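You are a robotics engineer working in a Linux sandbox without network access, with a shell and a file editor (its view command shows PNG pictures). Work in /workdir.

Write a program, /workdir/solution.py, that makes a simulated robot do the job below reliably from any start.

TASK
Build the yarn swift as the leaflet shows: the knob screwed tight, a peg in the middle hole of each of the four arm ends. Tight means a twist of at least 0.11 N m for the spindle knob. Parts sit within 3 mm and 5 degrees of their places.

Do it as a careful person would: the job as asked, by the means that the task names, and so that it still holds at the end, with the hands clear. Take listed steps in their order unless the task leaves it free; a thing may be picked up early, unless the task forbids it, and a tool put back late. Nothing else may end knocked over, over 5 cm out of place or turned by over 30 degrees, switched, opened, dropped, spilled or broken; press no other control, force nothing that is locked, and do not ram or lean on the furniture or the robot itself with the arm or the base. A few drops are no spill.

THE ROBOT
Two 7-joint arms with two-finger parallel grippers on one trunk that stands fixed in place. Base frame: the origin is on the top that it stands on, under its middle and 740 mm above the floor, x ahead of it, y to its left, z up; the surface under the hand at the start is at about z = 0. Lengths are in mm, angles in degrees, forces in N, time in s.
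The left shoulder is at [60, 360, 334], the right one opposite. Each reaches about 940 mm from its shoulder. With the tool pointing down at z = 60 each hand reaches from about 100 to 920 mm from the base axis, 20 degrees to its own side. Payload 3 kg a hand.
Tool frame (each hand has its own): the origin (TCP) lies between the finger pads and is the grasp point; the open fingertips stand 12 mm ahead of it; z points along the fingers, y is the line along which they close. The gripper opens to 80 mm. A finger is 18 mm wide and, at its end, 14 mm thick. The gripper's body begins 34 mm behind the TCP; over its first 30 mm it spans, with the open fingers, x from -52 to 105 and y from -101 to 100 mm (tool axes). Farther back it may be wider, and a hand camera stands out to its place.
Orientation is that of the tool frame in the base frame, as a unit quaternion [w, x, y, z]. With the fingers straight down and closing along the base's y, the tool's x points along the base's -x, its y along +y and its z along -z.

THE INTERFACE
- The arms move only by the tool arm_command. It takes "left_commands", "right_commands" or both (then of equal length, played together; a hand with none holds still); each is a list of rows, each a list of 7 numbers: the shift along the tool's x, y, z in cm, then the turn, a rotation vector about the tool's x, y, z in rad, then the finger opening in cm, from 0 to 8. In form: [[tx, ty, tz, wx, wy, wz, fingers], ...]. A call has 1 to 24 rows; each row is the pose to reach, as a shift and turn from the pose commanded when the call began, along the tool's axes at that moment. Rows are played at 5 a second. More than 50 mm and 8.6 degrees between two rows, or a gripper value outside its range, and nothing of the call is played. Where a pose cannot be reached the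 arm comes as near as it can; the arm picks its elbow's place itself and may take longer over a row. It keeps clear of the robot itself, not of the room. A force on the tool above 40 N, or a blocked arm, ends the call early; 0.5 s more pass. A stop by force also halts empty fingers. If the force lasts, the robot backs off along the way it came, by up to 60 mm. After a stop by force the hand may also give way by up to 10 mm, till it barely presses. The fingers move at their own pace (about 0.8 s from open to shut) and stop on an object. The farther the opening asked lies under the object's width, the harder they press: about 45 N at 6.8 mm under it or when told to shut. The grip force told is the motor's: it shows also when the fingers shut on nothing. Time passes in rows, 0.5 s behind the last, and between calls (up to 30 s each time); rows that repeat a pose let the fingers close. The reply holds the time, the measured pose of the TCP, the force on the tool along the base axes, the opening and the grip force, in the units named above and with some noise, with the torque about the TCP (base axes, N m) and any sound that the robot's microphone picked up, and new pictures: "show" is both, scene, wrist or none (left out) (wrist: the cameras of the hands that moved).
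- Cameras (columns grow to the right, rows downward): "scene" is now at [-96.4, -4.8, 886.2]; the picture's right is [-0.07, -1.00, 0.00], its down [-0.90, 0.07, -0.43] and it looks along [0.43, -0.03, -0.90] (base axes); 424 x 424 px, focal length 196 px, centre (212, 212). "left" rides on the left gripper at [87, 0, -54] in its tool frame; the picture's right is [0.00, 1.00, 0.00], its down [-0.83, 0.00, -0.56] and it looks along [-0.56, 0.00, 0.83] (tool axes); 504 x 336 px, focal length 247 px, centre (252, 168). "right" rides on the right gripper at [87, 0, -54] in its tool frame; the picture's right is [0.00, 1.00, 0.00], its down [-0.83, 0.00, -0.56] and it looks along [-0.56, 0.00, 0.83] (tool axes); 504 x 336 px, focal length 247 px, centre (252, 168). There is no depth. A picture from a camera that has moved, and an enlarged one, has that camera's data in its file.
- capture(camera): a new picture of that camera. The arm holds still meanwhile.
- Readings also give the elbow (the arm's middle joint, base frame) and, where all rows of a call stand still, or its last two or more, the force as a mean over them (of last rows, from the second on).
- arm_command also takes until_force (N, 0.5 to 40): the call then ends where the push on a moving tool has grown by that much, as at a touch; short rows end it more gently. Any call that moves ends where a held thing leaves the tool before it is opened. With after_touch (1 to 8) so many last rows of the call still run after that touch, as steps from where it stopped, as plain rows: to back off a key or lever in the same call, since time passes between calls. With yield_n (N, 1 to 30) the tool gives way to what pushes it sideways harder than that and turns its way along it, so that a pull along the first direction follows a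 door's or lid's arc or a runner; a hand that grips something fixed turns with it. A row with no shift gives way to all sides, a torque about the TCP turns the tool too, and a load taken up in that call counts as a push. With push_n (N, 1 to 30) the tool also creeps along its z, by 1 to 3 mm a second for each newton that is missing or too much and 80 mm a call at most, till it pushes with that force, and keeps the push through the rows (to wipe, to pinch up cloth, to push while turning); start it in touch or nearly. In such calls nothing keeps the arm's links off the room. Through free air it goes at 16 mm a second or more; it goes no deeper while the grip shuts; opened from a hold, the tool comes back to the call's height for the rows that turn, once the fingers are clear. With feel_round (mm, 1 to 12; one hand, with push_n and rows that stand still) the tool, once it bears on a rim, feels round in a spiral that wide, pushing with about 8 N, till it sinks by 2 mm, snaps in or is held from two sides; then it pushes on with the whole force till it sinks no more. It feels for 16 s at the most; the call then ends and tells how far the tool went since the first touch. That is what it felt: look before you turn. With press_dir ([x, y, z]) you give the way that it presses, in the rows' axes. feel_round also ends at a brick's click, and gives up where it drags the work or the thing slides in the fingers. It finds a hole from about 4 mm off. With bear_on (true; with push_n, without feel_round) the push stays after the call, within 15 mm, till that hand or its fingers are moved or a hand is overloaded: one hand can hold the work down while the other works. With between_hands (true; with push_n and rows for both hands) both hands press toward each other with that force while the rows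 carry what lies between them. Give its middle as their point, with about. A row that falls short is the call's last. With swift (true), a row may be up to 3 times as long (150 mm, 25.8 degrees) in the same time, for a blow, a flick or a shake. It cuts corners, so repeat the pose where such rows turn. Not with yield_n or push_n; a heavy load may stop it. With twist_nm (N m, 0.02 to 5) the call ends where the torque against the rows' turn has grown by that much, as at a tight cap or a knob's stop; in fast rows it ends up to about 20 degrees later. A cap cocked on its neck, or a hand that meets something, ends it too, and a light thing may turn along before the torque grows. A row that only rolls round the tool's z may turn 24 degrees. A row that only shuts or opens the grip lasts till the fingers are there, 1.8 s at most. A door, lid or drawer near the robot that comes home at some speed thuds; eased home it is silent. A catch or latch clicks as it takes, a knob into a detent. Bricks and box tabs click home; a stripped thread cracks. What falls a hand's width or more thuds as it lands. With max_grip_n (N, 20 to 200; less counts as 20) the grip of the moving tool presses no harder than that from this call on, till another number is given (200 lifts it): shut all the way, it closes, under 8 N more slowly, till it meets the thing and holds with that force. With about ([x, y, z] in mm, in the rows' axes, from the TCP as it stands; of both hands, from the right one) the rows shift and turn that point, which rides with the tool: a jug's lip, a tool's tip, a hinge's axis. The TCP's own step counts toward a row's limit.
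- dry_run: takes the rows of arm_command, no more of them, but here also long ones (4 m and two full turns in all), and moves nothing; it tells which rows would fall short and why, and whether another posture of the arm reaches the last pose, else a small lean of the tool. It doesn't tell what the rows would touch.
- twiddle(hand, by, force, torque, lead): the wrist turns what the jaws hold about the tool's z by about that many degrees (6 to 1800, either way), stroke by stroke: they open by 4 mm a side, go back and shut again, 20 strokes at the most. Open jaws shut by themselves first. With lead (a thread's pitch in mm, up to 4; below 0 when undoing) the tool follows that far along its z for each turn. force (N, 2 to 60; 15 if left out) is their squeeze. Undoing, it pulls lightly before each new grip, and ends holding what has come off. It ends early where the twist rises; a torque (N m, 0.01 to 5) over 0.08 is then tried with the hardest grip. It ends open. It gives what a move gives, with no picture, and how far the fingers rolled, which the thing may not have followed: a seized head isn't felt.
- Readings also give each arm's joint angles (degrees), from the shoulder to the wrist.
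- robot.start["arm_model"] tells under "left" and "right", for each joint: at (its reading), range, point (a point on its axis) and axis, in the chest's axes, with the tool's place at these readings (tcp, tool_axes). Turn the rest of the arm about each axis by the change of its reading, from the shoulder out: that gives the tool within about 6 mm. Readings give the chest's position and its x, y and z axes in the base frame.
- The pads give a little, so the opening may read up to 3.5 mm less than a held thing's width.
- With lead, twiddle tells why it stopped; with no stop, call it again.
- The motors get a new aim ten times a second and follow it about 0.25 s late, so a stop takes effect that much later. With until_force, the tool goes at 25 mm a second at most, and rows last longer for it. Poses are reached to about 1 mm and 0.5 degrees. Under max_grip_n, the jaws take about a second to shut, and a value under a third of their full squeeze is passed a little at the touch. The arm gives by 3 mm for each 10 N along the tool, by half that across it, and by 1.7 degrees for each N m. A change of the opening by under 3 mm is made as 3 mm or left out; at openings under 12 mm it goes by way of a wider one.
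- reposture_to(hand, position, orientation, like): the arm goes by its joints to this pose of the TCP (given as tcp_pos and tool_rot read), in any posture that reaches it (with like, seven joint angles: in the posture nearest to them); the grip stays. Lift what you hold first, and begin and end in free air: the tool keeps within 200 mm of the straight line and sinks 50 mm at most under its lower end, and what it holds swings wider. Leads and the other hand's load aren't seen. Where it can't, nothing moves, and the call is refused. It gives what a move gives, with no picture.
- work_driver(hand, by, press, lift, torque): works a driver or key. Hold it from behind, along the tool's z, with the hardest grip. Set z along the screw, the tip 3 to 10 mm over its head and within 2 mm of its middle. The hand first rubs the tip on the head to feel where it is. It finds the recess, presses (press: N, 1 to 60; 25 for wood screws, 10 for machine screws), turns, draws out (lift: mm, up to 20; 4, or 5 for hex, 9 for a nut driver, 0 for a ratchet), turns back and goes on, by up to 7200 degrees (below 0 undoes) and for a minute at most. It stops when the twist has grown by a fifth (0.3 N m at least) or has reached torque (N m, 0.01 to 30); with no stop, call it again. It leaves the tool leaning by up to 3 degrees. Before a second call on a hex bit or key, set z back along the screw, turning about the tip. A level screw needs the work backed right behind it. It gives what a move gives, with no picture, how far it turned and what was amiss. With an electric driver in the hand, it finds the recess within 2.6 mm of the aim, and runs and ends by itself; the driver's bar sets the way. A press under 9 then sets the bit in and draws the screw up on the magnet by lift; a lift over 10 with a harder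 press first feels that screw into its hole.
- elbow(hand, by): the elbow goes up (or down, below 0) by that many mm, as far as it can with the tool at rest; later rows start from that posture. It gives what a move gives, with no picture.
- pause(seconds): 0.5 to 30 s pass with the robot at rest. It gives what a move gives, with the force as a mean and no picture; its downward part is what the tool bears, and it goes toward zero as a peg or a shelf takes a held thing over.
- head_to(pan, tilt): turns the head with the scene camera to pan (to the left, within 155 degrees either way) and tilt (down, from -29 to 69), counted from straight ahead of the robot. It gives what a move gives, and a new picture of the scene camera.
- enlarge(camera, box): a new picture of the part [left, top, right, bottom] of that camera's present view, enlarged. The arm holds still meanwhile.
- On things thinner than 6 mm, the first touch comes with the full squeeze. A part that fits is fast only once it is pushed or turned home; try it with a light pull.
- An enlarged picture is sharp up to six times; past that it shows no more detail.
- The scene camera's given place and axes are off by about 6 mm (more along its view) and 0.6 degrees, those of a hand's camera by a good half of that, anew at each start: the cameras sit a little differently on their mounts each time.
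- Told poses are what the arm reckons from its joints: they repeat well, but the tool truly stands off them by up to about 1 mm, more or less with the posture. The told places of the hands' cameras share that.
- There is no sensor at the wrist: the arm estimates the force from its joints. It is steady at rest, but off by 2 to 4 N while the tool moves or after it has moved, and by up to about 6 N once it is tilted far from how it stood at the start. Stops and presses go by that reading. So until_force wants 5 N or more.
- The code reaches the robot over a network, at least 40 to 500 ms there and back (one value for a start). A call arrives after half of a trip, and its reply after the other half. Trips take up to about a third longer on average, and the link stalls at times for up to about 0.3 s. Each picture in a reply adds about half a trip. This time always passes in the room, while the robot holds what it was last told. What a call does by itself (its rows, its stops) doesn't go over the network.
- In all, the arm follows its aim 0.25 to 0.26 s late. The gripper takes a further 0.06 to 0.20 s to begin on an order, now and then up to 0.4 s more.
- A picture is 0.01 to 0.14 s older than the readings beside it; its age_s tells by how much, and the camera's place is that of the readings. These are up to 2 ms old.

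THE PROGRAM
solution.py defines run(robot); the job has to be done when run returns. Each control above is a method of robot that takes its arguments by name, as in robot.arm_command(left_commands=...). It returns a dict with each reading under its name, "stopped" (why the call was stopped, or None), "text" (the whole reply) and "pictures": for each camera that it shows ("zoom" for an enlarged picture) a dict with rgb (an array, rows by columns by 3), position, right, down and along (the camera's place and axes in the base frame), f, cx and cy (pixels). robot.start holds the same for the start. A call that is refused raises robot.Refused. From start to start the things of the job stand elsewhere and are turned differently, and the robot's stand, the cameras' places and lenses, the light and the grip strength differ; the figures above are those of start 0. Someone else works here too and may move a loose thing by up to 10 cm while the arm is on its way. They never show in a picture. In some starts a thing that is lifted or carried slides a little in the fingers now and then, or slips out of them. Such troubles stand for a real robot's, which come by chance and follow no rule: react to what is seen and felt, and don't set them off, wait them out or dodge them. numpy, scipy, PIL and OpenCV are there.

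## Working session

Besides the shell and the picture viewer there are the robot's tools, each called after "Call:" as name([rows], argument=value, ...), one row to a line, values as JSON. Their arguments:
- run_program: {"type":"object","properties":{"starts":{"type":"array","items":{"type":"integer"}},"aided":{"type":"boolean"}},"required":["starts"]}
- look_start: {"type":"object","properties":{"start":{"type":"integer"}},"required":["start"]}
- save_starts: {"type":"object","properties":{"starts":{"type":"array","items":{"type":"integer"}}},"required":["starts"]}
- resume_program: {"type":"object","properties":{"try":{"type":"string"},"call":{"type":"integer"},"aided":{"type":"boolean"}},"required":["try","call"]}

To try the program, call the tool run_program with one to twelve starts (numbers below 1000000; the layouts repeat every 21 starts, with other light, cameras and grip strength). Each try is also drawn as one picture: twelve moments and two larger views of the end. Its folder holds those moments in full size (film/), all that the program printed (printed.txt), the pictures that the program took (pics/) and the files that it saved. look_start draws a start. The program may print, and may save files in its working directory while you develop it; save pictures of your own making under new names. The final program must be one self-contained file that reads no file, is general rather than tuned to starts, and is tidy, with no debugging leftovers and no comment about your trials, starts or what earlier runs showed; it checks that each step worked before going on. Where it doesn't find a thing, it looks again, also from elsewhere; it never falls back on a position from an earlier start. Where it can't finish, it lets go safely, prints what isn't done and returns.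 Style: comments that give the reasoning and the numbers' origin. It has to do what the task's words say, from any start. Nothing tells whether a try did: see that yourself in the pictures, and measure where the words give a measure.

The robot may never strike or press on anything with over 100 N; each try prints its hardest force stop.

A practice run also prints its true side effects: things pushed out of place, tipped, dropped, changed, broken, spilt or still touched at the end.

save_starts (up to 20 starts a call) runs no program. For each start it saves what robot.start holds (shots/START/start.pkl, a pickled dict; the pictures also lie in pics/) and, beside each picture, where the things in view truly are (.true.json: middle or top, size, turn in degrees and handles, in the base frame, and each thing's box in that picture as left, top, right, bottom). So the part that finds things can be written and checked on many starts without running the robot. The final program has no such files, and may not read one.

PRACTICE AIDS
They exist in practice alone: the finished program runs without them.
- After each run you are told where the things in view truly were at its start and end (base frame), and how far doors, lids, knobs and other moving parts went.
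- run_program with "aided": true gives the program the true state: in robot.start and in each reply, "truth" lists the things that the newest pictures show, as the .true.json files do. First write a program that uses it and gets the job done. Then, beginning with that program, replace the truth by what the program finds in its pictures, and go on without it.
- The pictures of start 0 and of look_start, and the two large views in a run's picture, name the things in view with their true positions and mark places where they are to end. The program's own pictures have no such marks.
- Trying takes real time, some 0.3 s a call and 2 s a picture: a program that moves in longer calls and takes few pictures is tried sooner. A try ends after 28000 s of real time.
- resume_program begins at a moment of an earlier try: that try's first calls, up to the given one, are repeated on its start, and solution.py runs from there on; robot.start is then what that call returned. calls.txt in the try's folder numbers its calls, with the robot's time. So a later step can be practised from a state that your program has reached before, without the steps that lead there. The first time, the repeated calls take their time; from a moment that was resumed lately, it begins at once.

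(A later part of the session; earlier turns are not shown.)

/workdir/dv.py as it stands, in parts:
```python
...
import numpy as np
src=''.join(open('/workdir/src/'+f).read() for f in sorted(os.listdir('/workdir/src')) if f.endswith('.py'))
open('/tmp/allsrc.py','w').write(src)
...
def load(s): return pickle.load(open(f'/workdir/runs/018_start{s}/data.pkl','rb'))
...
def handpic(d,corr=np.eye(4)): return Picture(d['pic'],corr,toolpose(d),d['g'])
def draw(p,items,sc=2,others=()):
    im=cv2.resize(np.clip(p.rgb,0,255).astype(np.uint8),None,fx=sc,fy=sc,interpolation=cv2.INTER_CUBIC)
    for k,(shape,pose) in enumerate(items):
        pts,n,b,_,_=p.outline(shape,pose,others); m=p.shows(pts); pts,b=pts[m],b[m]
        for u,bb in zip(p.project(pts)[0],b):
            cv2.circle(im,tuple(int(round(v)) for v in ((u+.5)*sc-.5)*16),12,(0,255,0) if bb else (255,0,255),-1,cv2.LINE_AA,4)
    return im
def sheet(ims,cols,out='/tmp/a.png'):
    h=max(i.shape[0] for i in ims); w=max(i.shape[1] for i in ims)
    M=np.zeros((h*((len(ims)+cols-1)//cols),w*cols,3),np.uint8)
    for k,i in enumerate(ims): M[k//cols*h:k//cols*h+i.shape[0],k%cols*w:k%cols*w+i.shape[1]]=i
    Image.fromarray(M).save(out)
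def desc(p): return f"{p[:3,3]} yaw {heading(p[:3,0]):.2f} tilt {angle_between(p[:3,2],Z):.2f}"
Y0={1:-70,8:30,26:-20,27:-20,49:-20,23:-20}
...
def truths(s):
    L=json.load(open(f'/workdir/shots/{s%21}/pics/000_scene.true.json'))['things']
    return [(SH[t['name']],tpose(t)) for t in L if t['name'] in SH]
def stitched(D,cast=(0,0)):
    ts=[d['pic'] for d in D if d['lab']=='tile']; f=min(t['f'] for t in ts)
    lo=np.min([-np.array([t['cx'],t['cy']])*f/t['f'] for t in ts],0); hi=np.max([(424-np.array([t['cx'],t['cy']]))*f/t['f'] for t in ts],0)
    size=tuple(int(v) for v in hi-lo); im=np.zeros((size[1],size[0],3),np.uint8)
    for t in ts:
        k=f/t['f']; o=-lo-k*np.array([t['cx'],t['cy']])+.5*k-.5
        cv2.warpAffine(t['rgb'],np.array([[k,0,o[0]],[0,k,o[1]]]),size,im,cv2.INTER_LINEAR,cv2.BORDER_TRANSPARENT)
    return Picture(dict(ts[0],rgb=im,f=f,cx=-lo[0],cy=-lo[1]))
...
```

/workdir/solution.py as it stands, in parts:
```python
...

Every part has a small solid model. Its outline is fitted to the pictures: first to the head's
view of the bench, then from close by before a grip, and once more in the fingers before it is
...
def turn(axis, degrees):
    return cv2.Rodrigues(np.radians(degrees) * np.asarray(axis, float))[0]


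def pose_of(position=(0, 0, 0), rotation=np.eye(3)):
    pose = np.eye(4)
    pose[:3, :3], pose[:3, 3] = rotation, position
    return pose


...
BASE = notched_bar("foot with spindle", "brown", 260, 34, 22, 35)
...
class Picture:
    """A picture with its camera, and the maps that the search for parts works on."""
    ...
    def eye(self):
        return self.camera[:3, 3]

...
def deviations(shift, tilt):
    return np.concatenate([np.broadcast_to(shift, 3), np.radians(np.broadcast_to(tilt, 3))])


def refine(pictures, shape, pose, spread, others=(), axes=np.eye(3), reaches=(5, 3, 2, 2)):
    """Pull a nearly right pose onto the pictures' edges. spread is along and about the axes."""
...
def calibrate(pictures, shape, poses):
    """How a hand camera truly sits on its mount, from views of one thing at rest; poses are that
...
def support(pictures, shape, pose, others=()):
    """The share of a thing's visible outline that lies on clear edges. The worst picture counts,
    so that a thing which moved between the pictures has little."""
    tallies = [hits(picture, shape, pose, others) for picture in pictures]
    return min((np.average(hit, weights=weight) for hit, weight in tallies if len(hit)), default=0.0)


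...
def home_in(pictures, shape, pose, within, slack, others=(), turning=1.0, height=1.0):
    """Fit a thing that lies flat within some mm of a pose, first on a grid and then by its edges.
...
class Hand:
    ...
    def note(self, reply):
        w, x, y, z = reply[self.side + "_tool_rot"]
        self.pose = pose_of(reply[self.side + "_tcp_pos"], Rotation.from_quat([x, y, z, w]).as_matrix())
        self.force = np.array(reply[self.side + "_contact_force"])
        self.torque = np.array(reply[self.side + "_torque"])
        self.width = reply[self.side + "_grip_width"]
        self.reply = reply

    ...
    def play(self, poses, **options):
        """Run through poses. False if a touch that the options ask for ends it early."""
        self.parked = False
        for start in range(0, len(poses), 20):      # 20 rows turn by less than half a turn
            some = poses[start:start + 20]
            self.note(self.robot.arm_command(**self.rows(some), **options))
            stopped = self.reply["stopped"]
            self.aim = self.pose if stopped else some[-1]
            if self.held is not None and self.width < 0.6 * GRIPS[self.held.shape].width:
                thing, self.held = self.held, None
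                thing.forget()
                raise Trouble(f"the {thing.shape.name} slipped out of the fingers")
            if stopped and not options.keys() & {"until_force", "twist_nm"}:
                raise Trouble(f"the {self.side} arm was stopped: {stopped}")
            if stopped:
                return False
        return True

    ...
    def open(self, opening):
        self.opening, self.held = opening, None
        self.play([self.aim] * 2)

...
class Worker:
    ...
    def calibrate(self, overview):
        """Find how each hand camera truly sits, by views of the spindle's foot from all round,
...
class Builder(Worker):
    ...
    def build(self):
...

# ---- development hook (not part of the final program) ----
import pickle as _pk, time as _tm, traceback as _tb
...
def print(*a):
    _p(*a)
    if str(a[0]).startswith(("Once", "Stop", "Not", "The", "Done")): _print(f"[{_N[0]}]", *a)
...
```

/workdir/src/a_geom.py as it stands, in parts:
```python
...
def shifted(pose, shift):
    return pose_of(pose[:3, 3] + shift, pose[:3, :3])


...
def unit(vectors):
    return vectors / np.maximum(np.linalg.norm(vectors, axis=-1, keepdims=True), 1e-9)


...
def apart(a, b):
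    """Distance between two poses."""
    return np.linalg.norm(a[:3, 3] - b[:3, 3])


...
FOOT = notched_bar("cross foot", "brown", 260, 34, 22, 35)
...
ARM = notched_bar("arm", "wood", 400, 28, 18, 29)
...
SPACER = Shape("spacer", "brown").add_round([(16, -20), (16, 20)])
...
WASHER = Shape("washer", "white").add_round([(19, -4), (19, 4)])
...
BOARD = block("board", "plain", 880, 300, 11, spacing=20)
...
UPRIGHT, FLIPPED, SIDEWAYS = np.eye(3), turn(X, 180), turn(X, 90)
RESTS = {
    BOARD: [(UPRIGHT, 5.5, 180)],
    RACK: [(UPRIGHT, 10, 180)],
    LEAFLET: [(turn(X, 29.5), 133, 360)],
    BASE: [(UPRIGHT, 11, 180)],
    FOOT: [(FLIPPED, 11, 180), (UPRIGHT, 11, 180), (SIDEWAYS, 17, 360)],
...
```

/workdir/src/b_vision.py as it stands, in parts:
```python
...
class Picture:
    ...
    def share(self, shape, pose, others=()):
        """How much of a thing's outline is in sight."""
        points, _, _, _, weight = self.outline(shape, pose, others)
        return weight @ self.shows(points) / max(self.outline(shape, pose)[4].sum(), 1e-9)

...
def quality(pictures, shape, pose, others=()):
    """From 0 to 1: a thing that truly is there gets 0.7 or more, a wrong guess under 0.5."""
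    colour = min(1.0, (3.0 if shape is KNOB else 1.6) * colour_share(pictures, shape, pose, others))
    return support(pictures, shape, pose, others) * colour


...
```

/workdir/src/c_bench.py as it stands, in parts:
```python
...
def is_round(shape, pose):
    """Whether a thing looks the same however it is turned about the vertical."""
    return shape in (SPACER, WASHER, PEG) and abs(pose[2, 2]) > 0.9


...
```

View /workdir/runs/019_start0/film.png

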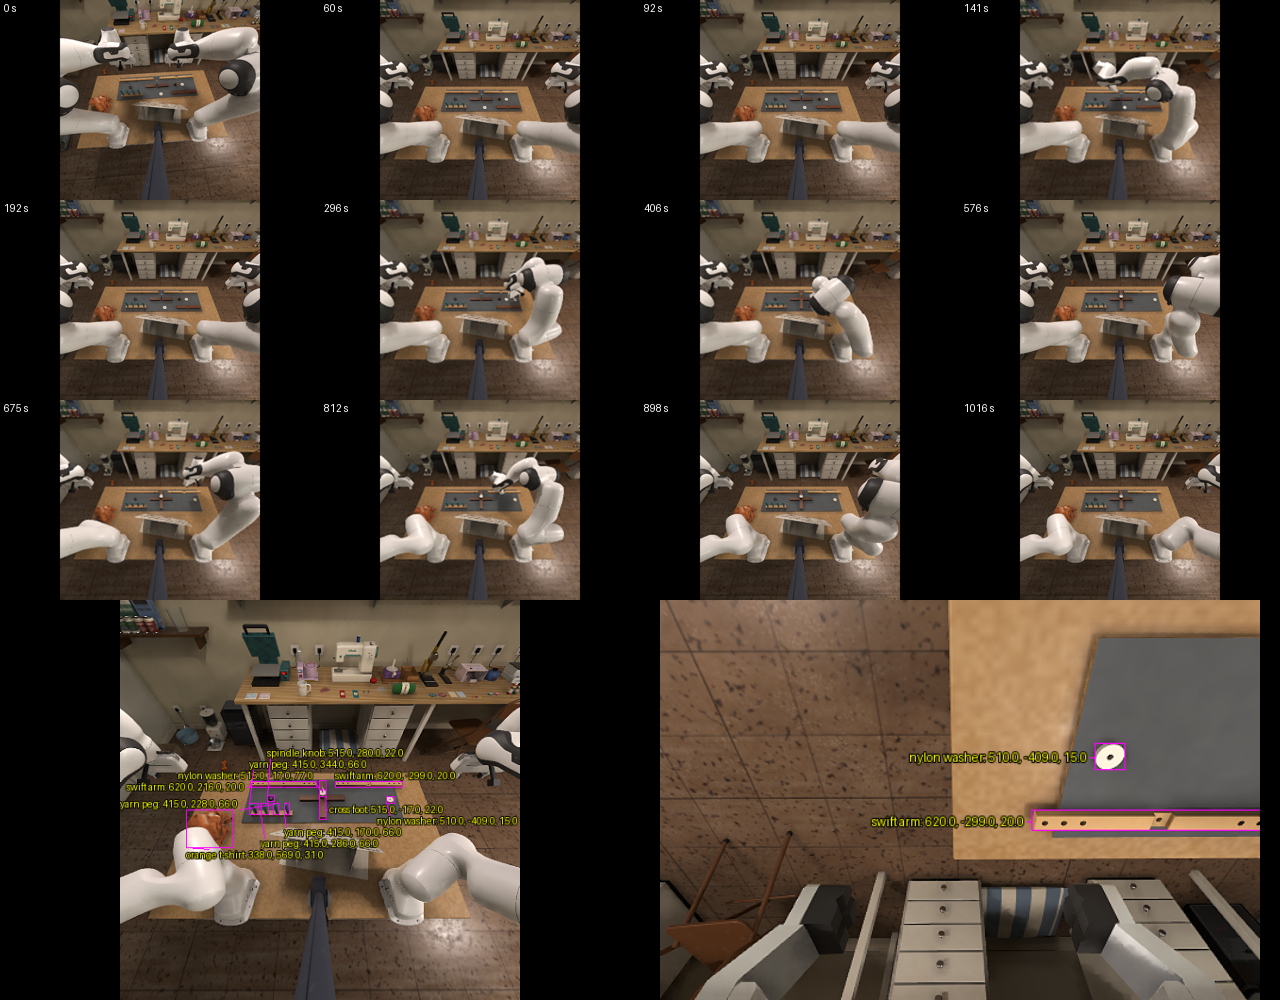

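```bash
cd /workdir && cat > rp.py <<'E'
"""Replay a recorded run offline: from rp import *; R=Run('runs/019_start0'); R.pic(n) ..."""
import pickle,sys,os,time,json
import numpy as np
from PIL import Image
def source(path=None):
    return open(path).read() if path else ''.join(open('/workdir/src/'+f).read() for f in sorted(os.listdir('/workdir/src')) if f.endswith('.py'))
class Halt(BaseException): pass
class Run:
    def __init__(s,d):
        s.d=d if d.startswith('/') else '/workdir/runs/'+d; s.log=pickle.load(open(s.d+'/log.pkl','rb'))
    def reply(s,n):
        r=dict(s.log[n][2]); r['pictures']={c:dict(p,rgb=np.array(Image.open(f'{s.d}/pics/{n:03d}_{c}.png').convert('RGB'))) for c,p in r['pictures'].items()}
        return r
    def pics(s,a=0,b=None): return [(n,c) for n,l in list(enumerate(s.log))[a:b] for c in l[2]['pictures']]
    def state(s,stop,current=False):
        """run the run's own program up to call `stop`; returns (namespace, builder)"""
        ns={'_REPLAY':True}; src=source() if current else open(s.d+'/solution.py').read().split('# ---- development hook')[0]
        open('/tmp/rsrc.py','w').write(src); exec(compile(src,'/tmp/rsrc.py','exec'),ns); ns['print']=lambda *a:None
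        run=s
        class Rb:
            n=0; start=run.reply(0); Refused=RuntimeError
            def __getattr__(r,name):
                def call(**k):
                    Rb.n+=1
                    if Rb.n>stop: raise Halt()
                    assert run.log[Rb.n][0]==name,(Rb.n,name,run.log[Rb.n][0])
                    return run.reply(Rb.n)
                return call
        b=ns['Builder'](Rb())
        try: b.build()
        except Halt: pass
        return ns,b
E
cat > t12.py <<'E'
from dv import *
from rp import Run
R=Run('019_start0')
def hp(R,n,corr=np.eye(4)):
    r=R.reply(n); c=list(r['pictures'])[0]; m=n
    while R.log[m][0]!='arm_command': m-=1
    rr=R.log[m][2]; h=list(rr['pictures'])[0]; q=rr[h+'_tool_rot']
    return Picture(r['pictures'][c],corr,pose_of(rr[h+'_tcp_pos'],Rotation.from_quat([q[1],q[2],q[3],q[0]]).as_matrix()),rr[h+'_grip_width'])
if __name__=='__main__':
    ps=[hp(R,n) for n,c in R.pics(9,23)]
    T=pose_of((515,-20,22),turn(Z,90))
    own=[refine([p],BASE,home_in([p],BASE,T,12,2.5,height=5),deviations(10,3)) for p in ps]
    for p,o in zip(ps,own): print(desc(o),support([p],BASE,o))
    C,P=calibrate(ps,BASE,own); print(C[:3,3],desc(P),[round(support([p],BASE,P),2) for p in ps])
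    sheet([draw(p,[(BASE,P)]) for p in ps[:4]],2)
E
python3 t12.py
```

```text
Traceback (most recent call last):
  File "/workdir/t12.py", line 10, in <module>
    ps=[hp(R,n) for n,c in R.pics(9,23)]
        ~~^^^^^
  File "/workdir/t12.py", line 5, in hp
    r=R.reply(n); c=list(r['pictures'])[0]; m=n
  File "/workdir/rp.py", line 12, in reply
    r=dict(s.log[n][2]); r['pictures']={c:dict(p,rgb=np.array(Image.open(f'{s.d}/pics/{n:03d}_{c}.png').convert('RGB'))) for c,p in r['pictures'].items()}
                                                              ~~~~~~~~~~^^^^^^^^^^^^^^^^^^^^^^^^^^^^^^^
FileNotFoundError: [Errno 2] No such file or directory: '/workdir/runs/019_start0/pics/010_right.png'
```

View /tmp/a.png

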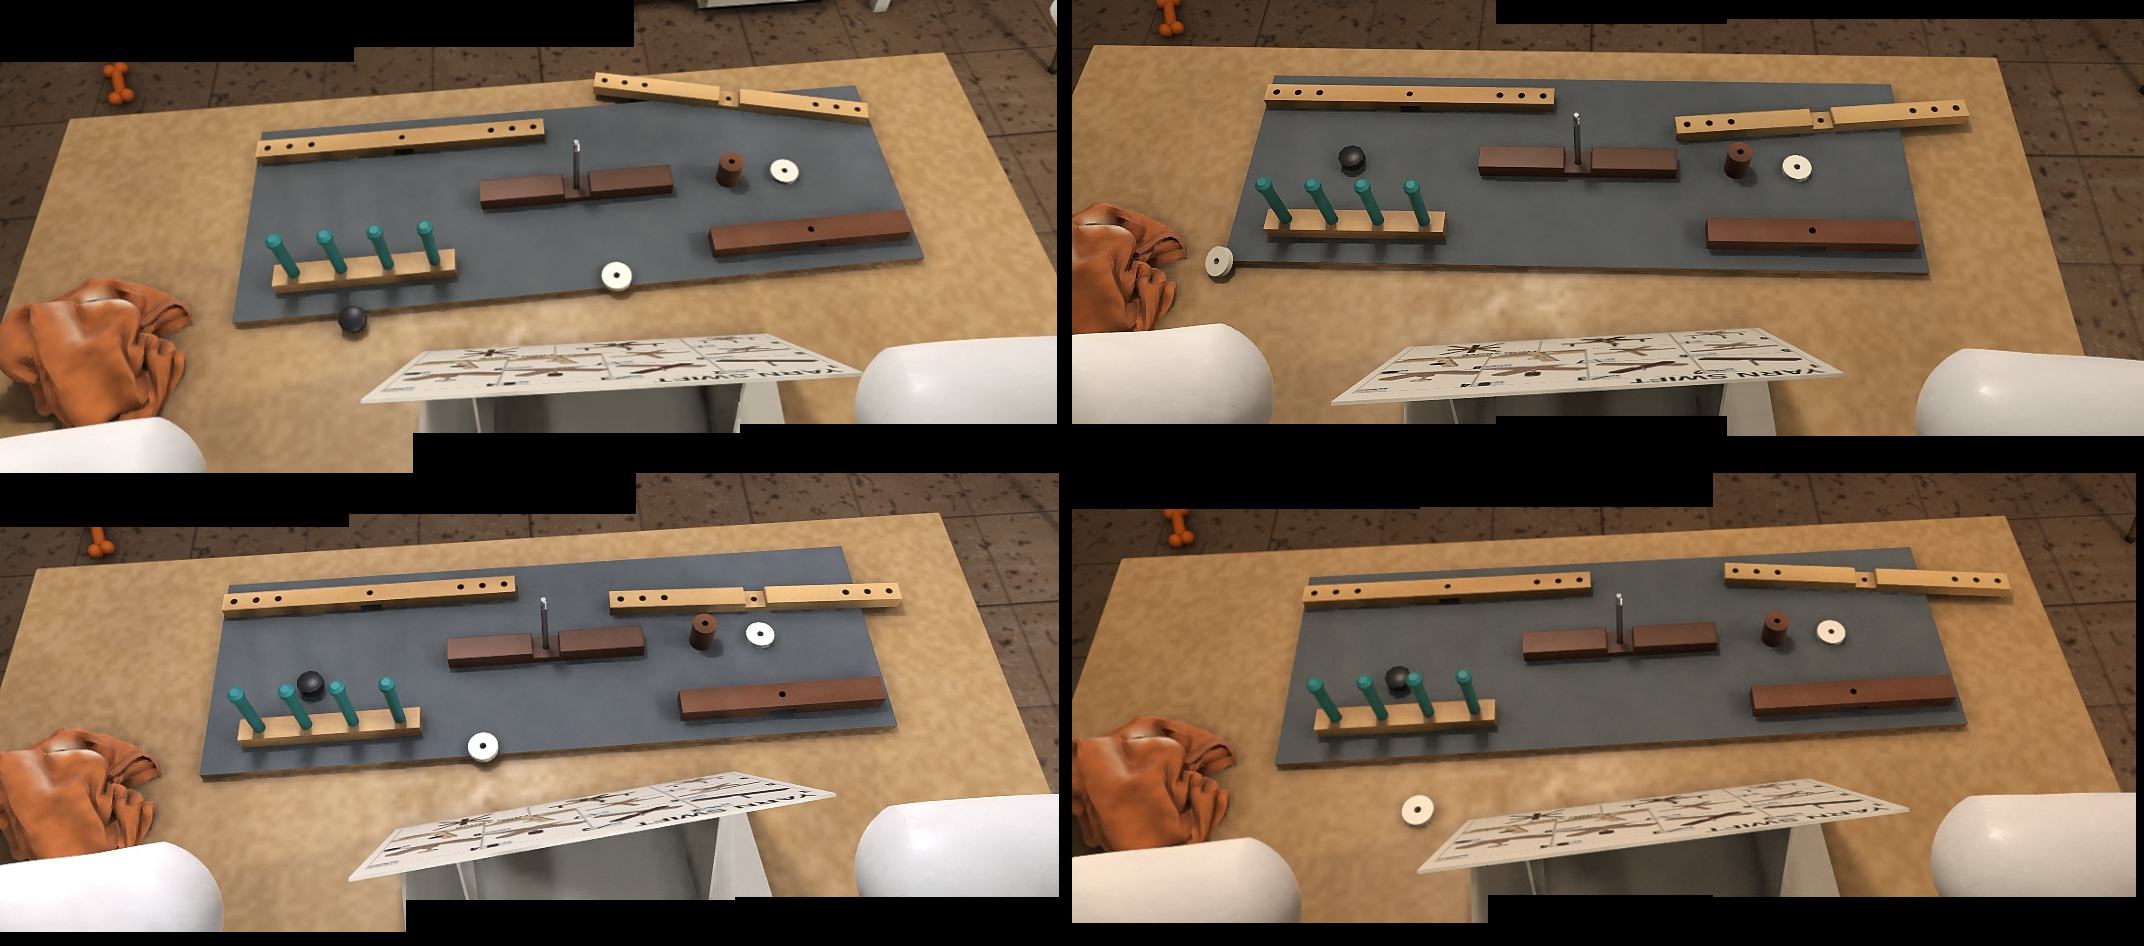

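```bash
cd /workdir && ls runs/019_start0/pics | grep png | head -20; ls runs/019_start0/pics | grep -c png;  ls runs/019_start0/pics | grep png | tail -3; head -14 runs/019_start0/calls.txt; python3 -c "
from rp import *
R=Run('019_start0'); print(R.pics(0,40), len(R.pics())); print([l[0] for l in R.log[:14]])"; du -sh runs/019_start0
```

```text
000_left.png
000_right.png
000_scene.png
006_scene.png
007_zoom.png
008_zoom.png
009_zoom.png
012_right.png
014_right.png
017_right.png
019_right.png
022_right.png
024_right.png
027_right.png
031_scene.png
032_zoom.png
033_zoom.png
034_zoom.png
037_right.png
039_right.png
203
709_right.png
712_right.png
716_right.png
1 1.8 s arm_command
2 4.3 s arm_command
3 6.3 s arm_command
4 8.8 s arm_command
5 10.0 s head_to
6 10.1 s enlarge
7 10.2 s enlarge
8 10.2 s enlarge
9 33.1 s arm_command
10 34.6 s arm_command
11 36.4 s arm_command
12 37.2 s arm_command
13 40.4 s arm_command
14 41.1 s arm_command
[(0, 'scene'), (0, 'right'), (0, 'left'), (5, 'scene'), (6, 'zoom'), (7, 'zoom'), (8, 'zoom'), (10, 'right'), (12, 'right'), (14, 'right'), (16, 'right'), (18, 'right'), (20, 'right'), (22, 'right'), (25, 'scene'), (26, 'zoom'), (27, 'zoom'), (28, 'zoom'), (30, 'right'), (32, 'right'), (34, 'right'), (36, 'right'), (38, 'right')] 203
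['start', 'arm_command', 'arm_command', 'arm_command', 'arm_command', 'head_to', 'enlarge', 'enlarge', 'enlarge', 'arm_command', 'arm_command', 'arm_command', 'arm_command', 'arm_command']
57M	runs/019_start0
```

```bash
cd /workdir && python3 - <<'E'
s=open('rp.py').read()
s=s.replace("""'/log.pkl','rb'))
""","""'/log.pkl','rb'))
        fs=sorted((f for f in os.listdir(s.d+'/pics') if f.endswith('.png') and not f.startswith('000_')),key=lambda f:int(f.split('_')[0]))
        s.file=dict(zip(s.pics(1),fs)); s.file.update({(0,c):f'000_{c}.png' for c in ('scene','left','right')})
""").replace("f'{s.d}/pics/{n:03d}_{c}.png'","s.d+'/pics/'+s.file[n,c]")
open('rp.py','w').write(s)
E
python3 t12.py
```

```text
[517.01 -19.29  15.3 ] yaw 90.13 tilt 0.11 0.6602574716040047
[520.89 -18.94  16.72] yaw 90.18 tilt 0.88 0.8162465421270007
[514.25 -14.66  17.23] yaw 90.23 tilt 0.19 0.6058498478569218
[513.96 -18.33  14.74] yaw 90.27 tilt 0.14 0.5935688954385822
[513.46 -21.06  15.09] yaw 90.39 tilt 0.09 0.7384401997985777
[509.17 -21.03  16.4 ] yaw 90.13 tilt 0.28 0.7143885260792735
[514.11 -16.55  15.65] yaw 90.32 tilt 0.11 0.6826784165177441
[-1.08 -1.95 -6.83] [515.14 -20.06  21.71] yaw 90.16 tilt 0.08 [np.float64(0.63), np.float64(0.82), np.float64(0.61), np.float64(0.58), np.float64(0.74), np.float64(0.7), np.float64(0.7)]
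```

View /tmp/a.png

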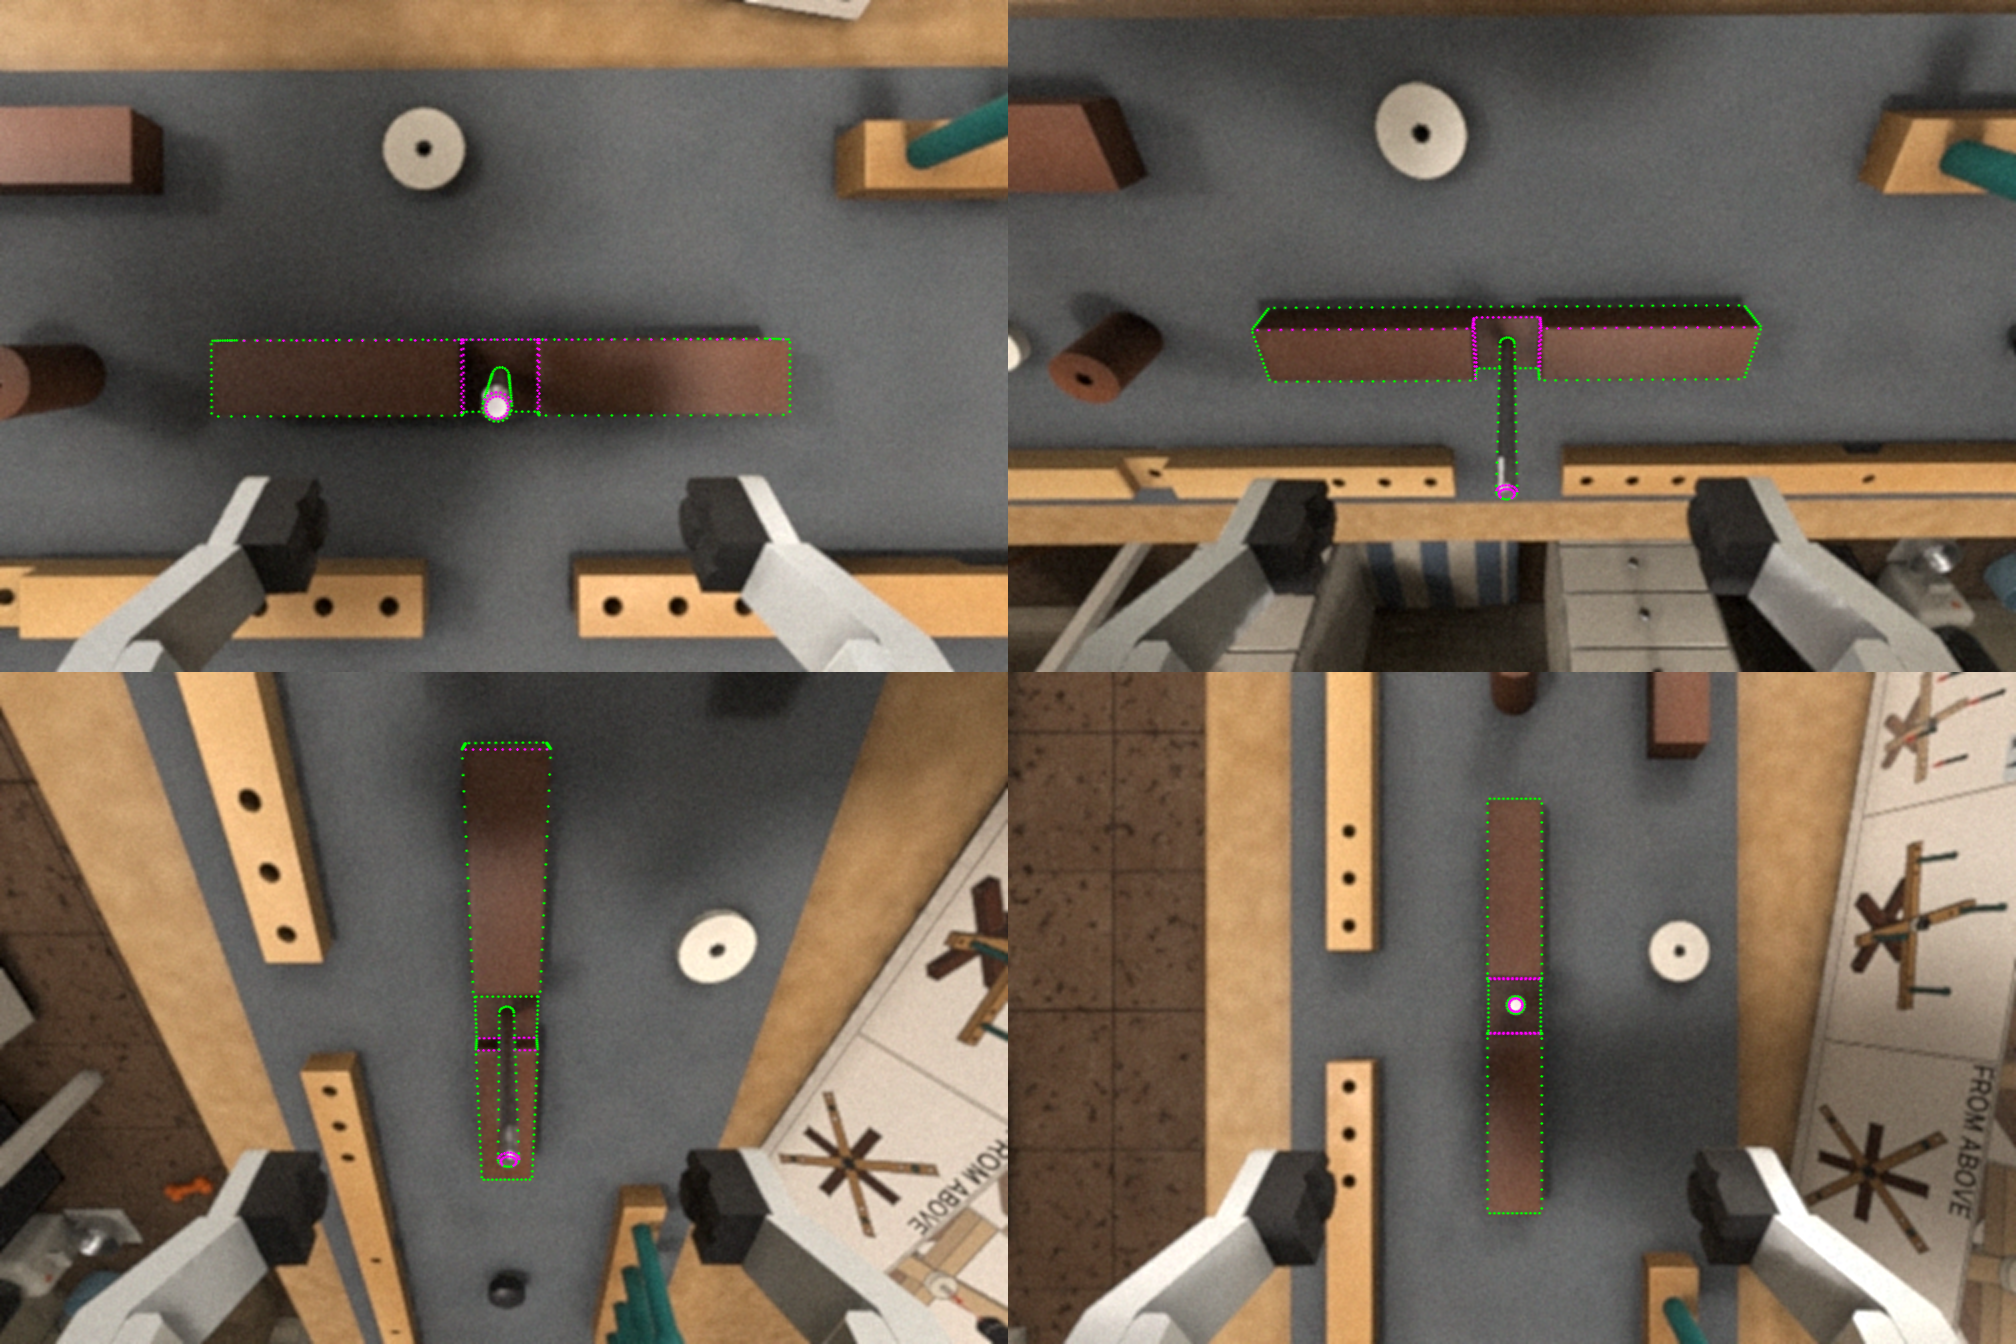

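```bash
cd /workdir && cat > t13.py <<'E'
from t12 import *
import dv
CAL=pickle.load(open('cal.pkl','rb'))
items=[]
for s in Y0:
    D=load(s); W=[w for w in truths(s) if w[0] is not BOARD]
    for d in D:
        if d['h'] is None: continue
        items.append((s,handpic(d,CAL[s,d['h']]),W))
    items.append((-s,stitched(D),W))
W=[w for w in truths(0) if w[0] is not BOARD]
for n,c in R.pics(109,145):
    items.append((0,hp(R,n,pose_of([-1.08,-1.95,-6.83] if c=='right' else [-.3,3.3,1.5])),W))
rng=np.random.default_rng(0); cases=[]
for s,p,W in items:
    for w in W:
        O=[o for o in W if o is not w]
        if p.share(*w,O)<0.6: continue
        T=home_in([p],w[0],w[1],20 if s<0 else 4,3 if s<0 else 1.5,O,not is_round(*w),4 if s<0 else 1.5)
        cases.append((s,p,w[0],T,O,True))
        if rng.random()<0.5:
            a=rng.random()*6.28; T2=shifted(T,rng.uniform(12,60)*np.array([np.cos(a),np.sin(a),0]))
            T2=refine([p],w[0],T2,deviations((5,5,1),(.4,.4,3)),O)
            if apart(T,T2)>6 and p.share(w[0],T2,O)>0.6: cases.append((s,p,w[0],T2,O,False))
pickle.dump([(s,{k:getattr(p,k) for k in ('rgb','f','centre','told','camera','open')},S.name,T,[(o[0].name,o[1]) for o in O],g) for s,p,S,T,O,g in cases],open('/tmp/cases.pkl','wb'))
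print(len(cases))
E
time python3 t13.py; cat > t14.py <<'E'
import dv
from dv import *
C=pickle.load(open('/tmp/cases.pkl','rb')); N={S.name:S for S in RESTS}; P={}
def pic(d):
    k=id(d['rgb'])
    if k not in P:
        p=Picture(dict(rgb=d['rgb'],f=d['f'],cx=d['centre'][0]+.5,cy=d['centre'][1]+.5,right=d['camera'][:3,0],down=d['camera'][:3,1],along=d['camera'][:3,2],position=d['camera'][:3,3])); p.open=d['open']; P[k]=p
    return P[k]
res={}
for s,d,n,T,O,g in C:
    O=[(N[a],b) for a,b in O]; p=pic(d)
    res.setdefault((n,g),[]).append((quality([p],N[n],T,O),support([p],N[n],T,O),s))
for n in N:
    if (n,True) in res:
        t=np.array(res[n,True]); f=np.array(res[n,False])
        print(f'{n:18s}',len(t),'true q',np.percentile(t[:,0],[0,3,15,50]),'sup',np.percentile(t[:,1],[0,3,15,50]),'worst',t[t[:,0].argsort()[:4],2],'| false',np.percentile(f[:,0],[50,90,100]))
E
python3 t14.py
```

```text
867
foot with spindle  120 true q [0.62 0.69 0.78 0.84] sup [0.62 0.69 0.78 0.84] worst [0. 0. 0. 0.] | false [0.12 0.34 0.45]
cross foot         45 true q [0.74 0.79 0.84 0.89] sup [0.74 0.79 0.84 0.89] worst [49. 27. 23. 49.] | false [0.17 0.37 0.63]
arm                75 true q [0.74 0.76 0.81 0.9 ] sup [0.74 0.76 0.81 0.9 ] worst [26. 49.  8. 49.] | false [0.32 0.46 0.5 ]
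spacer             86 true q [0.77 0.8  0.89 0.95] sup [0.77 0.8  0.89 0.95] worst [27. 49. 26. 27.] | false [0.03 0.24 0.4 ]
washer             121 true q [0.55 0.68 0.82 0.89] sup [0.55 0.71 0.82 0.89] worst [ 8.  8. -8.  8.] | false [0.01 0.19 0.39]
knob               36 true q [0.63 0.65 0.77 0.87] sup [0.63 0.65 0.77 0.87] worst [23.  1. 49.  0.] | false [0.02 0.3  0.48]
peg                118 true q [0.6  0.71 0.77 0.83] sup [0.6  0.71 0.77 0.83] worst [ 0. 23. 49. 27.] | false [0.   0.31 0.56]
real	0m47.037s
user	0m44.804s
sys	0m2.410s
```

```bash
cd /workdir && for k in 2.4 2.0 1.7; do sed -i "s/clear = peaks \*\* .*/clear = peaks ** 4 \/ (peaks ** 4 + ($k * self.grain) ** 4)/" src/b_vision.py; echo $k; python3 t14.py; done
```

```text
2.4
foot with spindle  120 true q [0.74 0.82 0.86 0.9 ] sup [0.74 0.82 0.86 0.9 ] worst [ 0.  0.  0. 26.] | false [0.11 0.35 0.48]
cross foot         45 true q [0.8  0.85 0.92 0.95] sup [0.8  0.85 0.92 0.95] worst [49.  1. 27. 26.] | false [0.18 0.44 0.66]
arm                75 true q [0.75 0.76 0.84 0.92] sup [0.75 0.76 0.84 0.92] worst [49. 26.  8. 23.] | false [0.34 0.49 0.55]
spacer             86 true q [0.89 0.92 0.95 0.98] sup [0.89 0.92 0.95 0.98] worst [27.  1. 26. 49.] | false [0.03 0.27 0.42]
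washer             121 true q [0.59 0.71 0.82 0.91] sup [0.59 0.74 0.83 0.91] worst [-8.  8.  8.  8.] | false [0.01 0.18 0.44]
knob               36 true q [0.66 0.75 0.82 0.92] sup [0.66 0.75 0.82 0.92] worst [ 1. 23.  0. 49.] | false [0.02 0.35 0.55]
peg                118 true q [0.66 0.76 0.81 0.87] sup [0.66 0.76 0.81 0.87] worst [  0. -23.  49.  23.] | false [0.   0.35 0.61]
2.0
foot with spindle  120 true q [0.78 0.83 0.87 0.91] sup [0.78 0.83 0.87 0.91] worst [ 0.  0.  0. 26.] | false [0.14 0.38 0.5 ]
cross foot         45 true q [0.81 0.85 0.93 0.96] sup [0.81 0.85 0.93 0.96] worst [49.  1. 27. 26.] | false [0.19 0.48 0.68]
arm                75 true q [0.75 0.76 0.85 0.92] sup [0.75 0.76 0.85 0.92] worst [49. 26.  8. 23.] | false [0.36 0.54 0.58]
spacer             86 true q [0.9  0.94 0.96 0.99] sup [0.9  0.94 0.96 0.99] worst [ 1. 27. 26. 49.] | false [0.03 0.29 0.44]
washer             121 true q [0.6  0.71 0.83 0.91] sup [0.6  0.74 0.84 0.92] worst [-8.  8.  8.  8.] | false [0.01 0.23 0.46]
knob               36 true q [0.69 0.78 0.82 0.93] sup [0.69 0.78 0.82 0.93] worst [ 1.  0. 23. 49.] | false [0.02 0.36 0.56]
peg                118 true q [0.68 0.77 0.82 0.87] sup [0.68 0.77 0.82 0.87] worst [  0. -23.  49.   1.] | false [0.   0.39 0.62]
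1.7
foot with spindle  120 true q [0.81 0.84 0.88 0.91] sup [0.81 0.84 0.88 0.91] worst [ 0.  0. 26.  0.] | false [0.18 0.41 0.52]
cross foot         45 true q [0.81 0.86 0.93 0.96] sup [0.81 0.86 0.93 0.96] worst [49.  1. 27. 23.] | false [0.2  0.51 0.69]
arm                75 true q [0.75 0.76 0.85 0.93] sup [0.75 0.76 0.85 0.93] worst [49. 26.  8. 23.] | false [0.38 0.55 0.61]
spacer             86 true q [0.9  0.95 0.96 0.99] sup [0.9  0.95 0.96 0.99] worst [ 1. 27. 26.  0.] | false [0.04 0.33 0.46]
washer             121 true q [0.6  0.72 0.83 0.91] sup [0.6  0.74 0.84 0.92] worst [-8.  8.  8.  8.] | false [0.01 0.24 0.48]
knob               36 true q [0.69 0.78 0.83 0.93] sup [0.69 0.78 0.83 0.93] worst [ 1.  0. 23. 26.] | false [0.03 0.38 0.57]
peg                118 true q [0.7  0.78 0.83 0.88] sup [0.7  0.78 0.83 0.88] worst [  0. -23.  49.   1.] | false [0.   0.42 0.63]
```

```bash
cd /workdir && sed -i "s/(1.7 \* self.grain)/(2.3 * self.grain)/" src/b_vision.py && cat > t15.py <<'E'
from t12 import *
T=pose_of((515,-20,22),turn(Z,90))
for a,b in ((9,23),(29,43),(49,63),(109,123)):
    ps=[hp(R,n) for n,c in R.pics(a,b)]
    own=[refine([p],BASE,home_in([p],BASE,T,12,2.5,height=5),deviations(10,3)) for p in ps]
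    C,P=calibrate(ps,BASE,own); print(C[:3,3],np.degrees(cv2.Rodrigues(C[:3,:3])[0].ravel()),desc(P))
for lab,S,T,a,b in (('washer',WASHER,pose_of((407,-56,15)),139,156),('foot',FOOT,pose_of((410,-315,22),turn(Z,90)@FLIPPED),166,179),('spacer',SPACER,pose_of((515,-230,31)),231,243),('arm',ARM,pose_of((620,-256,20),turn(Z,90)),408,422)):
    for n,c in R.pics(a,b):
        p=hp(R,n,C); F=refine([p],S,T,deviations(6,.3),reaches=(8,5,3,2,2))
        print(lab,n,'dist',round(np.linalg.norm(p.eye-T[:3,3])),F[:3,3]-T[:3,3],'along ray',(F[:3,3]-T[:3,3])@unit(T[:3,3]-p.eye))
E
python3 t15.py
```

```text
[-1.09 -1.94 -6.8 ] [-0.02  0.01  0.06] [515.15 -20.06  21.71] yaw 90.19 tilt 0.06
[-0.88 -2.16 -7.01] [-0.04 -0.01  0.1 ] [515.15 -20.16  21.71] yaw 90.18 tilt 0.08
[-0.97 -1.94 -6.94] [-0.04  0.02  0.13] [514.94 -19.96  21.76] yaw 90.15 tilt 0.15
[-1.15 -2.06 -7.2 ] [-0.04  0.02  0.  ] [515.15 -20.2   21.87] yaw 90.26 tilt 0.12
washer 142 dist 203 [ 0.86 -1.21  1.67] along ray -2.2117342702440155
washer 144 dist 205 [ 0.2  -0.21  3.49] along ray -3.489313771031042
washer 148 dist 163 [ 0.55 -0.5   2.31] along ray -2.4171711533538787
washer 155 dist 122 [ 0.64 -0.31  1.25] along ray -1.3850462405153185
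foot 168 dist 271 [-0.25 -0.01  0.14] along ray -0.22830300751933952
foot 170 dist 273 [ 0.02 -2.02  3.76] along ray -3.7434999001578944
foot 173 dist 163 [ 0.47 -0.63  1.21] along ray -1.0115496141727067
foot 178 dist 121 [ 0.67 -0.19  1.  ] along ray -0.8770939889932756
spacer 232 dist 205 [ 0.26  0.44 -0.93] along ray 1.0160451306188363
spacer 234 dist 206 [ 0.6  -0.33 -0.16] along ray 0.1613077184966429
spacer 239 dist 115 [ 0.51 -0.09 -0.48] along ray 0.4437195225519419
spacer 242 dist 106 [ 0.65  0.05 -0.02] along ray 0.48628744281683234
arm 411 dist 278 [-0.6   0.74  1.32] along ray -1.2188790594621417
arm 413 dist 278 [-0.03 -0.2   0.9 ] along ray -0.9023279419647032
arm 416 dist 156 [ 0.47 -1.08  2.11] along ray -2.1827273440866954
arm 421 dist 112 [ 0.58 -0.67  1.19] along ray -1.257612856249454
```

```bash
cd /workdir && cat > t16.py <<'E'
exec(open('t14.py').read().split('res={}')[0])
for gamma in (1,1.6,2.2):
    res={}
    for s,d,n,T,O,g in C:
        if not g or s<0 or n not in ('washer','arm','cross foot','spacer','peg','knob'): continue
        O=[(N[a],b) for a,b in O]; p=pic(d)
        if p.share(N[n],T,O)<0.9: continue
        p.smooth=cv2.GaussianBlur(128*(p.rgb/128)**gamma/gamma,(0,0),.8)
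        W=min((w[1] for w in truths(s) if w[0].name==n),key=lambda w:apart(w,T))
        if abs(W[2,3]-{'washer':15,'knob':21.5}.get(n,W[2,3]))>.6: continue
        F=refine([p],N[n],T,deviations(20,.3),O,reaches=(3,2,2,2))
        dist=np.linalg.norm(p.eye-W[:3,3]); size={'washer':38,'arm':400,'cross foot':260,'spacer':32,'peg':15,'knob':34}[n]
        res.setdefault(n,{}).setdefault(s,[]).append(100*(F[:3,3]-W[:3,3])@unit(W[:3,3]-p.eye)/dist)
    print('gamma',gamma)
    for n in res: print(f'  {n:12s}',{s:round(float(np.median(v)),1) for s,v in res[n].items()})
E
python3 t16.py
```

```text
gamma 1
  washer       {1: -0.4, 8: -0.2, 26: -0.9, 27: -0.1, 49: -0.5, 23: -0.4, 0: -1.1}
  peg          {1: 0.8, 8: 1.1, 26: 1.7, 27: 0.5, 49: 1.3, 23: 0.7, 0: 1.1}
  arm          {1: 0.1, 27: 0.3, 49: -0.4}
  cross foot   {1: -0.1, 8: 0.3, 26: 0.2, 27: -0.1, 49: -0.2, 23: -0.3}
  spacer       {1: 0.9, 8: 1.4, 26: 1.7, 27: 1.2, 49: 1.7, 23: 1.0, 0: 1.8}
  knob         {8: 1.3, 26: 2.3, 27: 1.2, 49: 1.7, 23: 1.1, 0: 1.9}
gamma 1.6
  washer       {1: 0.0, 8: 0.4, 26: -0.6, 27: 0.2, 49: -0.1, 23: -0.1, 0: -0.3}
  peg          {1: 0.5, 8: 0.7, 26: 1.0, 27: 0.3, 49: 0.8, 23: 0.4, 0: 0.6}
  arm          {1: 0.1, 27: 0.3, 49: -0.3}
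  cross foot   {1: -0.1, 8: 0.4, 26: 0.1, 27: -0.1, 49: -0.2, 23: -0.3}
  spacer       {1: 1.0, 8: 1.3, 26: 1.2, 27: 1.1, 49: 1.2, 23: 0.9, 0: 1.3}
  knob         {8: 0.9, 26: 1.8, 27: 1.1, 49: 1.3, 23: 0.9, 0: 0.1}
gamma 2.2
  washer       {1: 0.2, 8: 0.8, 26: -0.3, 27: 0.4, 49: 0.4, 23: -0.0, 0: 0.3}
  peg          {1: 0.3, 8: 0.3, 26: 0.2, 27: 0.2, 49: 0.4, 23: 0.1, 0: 0.1}
  arm          {1: 0.1, 27: 0.3, 49: -0.2}
  cross foot   {1: -0.1, 8: 0.5, 26: 0.2, 27: 0.0, 49: -0.1, 23: -0.3}
  spacer       {1: 1.2, 8: 1.0, 26: 0.9, 27: 1.0, 49: 1.1, 23: 0.9, 0: 0.7}
  knob         {8: 0.4, 26: 1.0, 27: 0.9, 49: 0.9, 23: 0.6, 0: -1.4}
```

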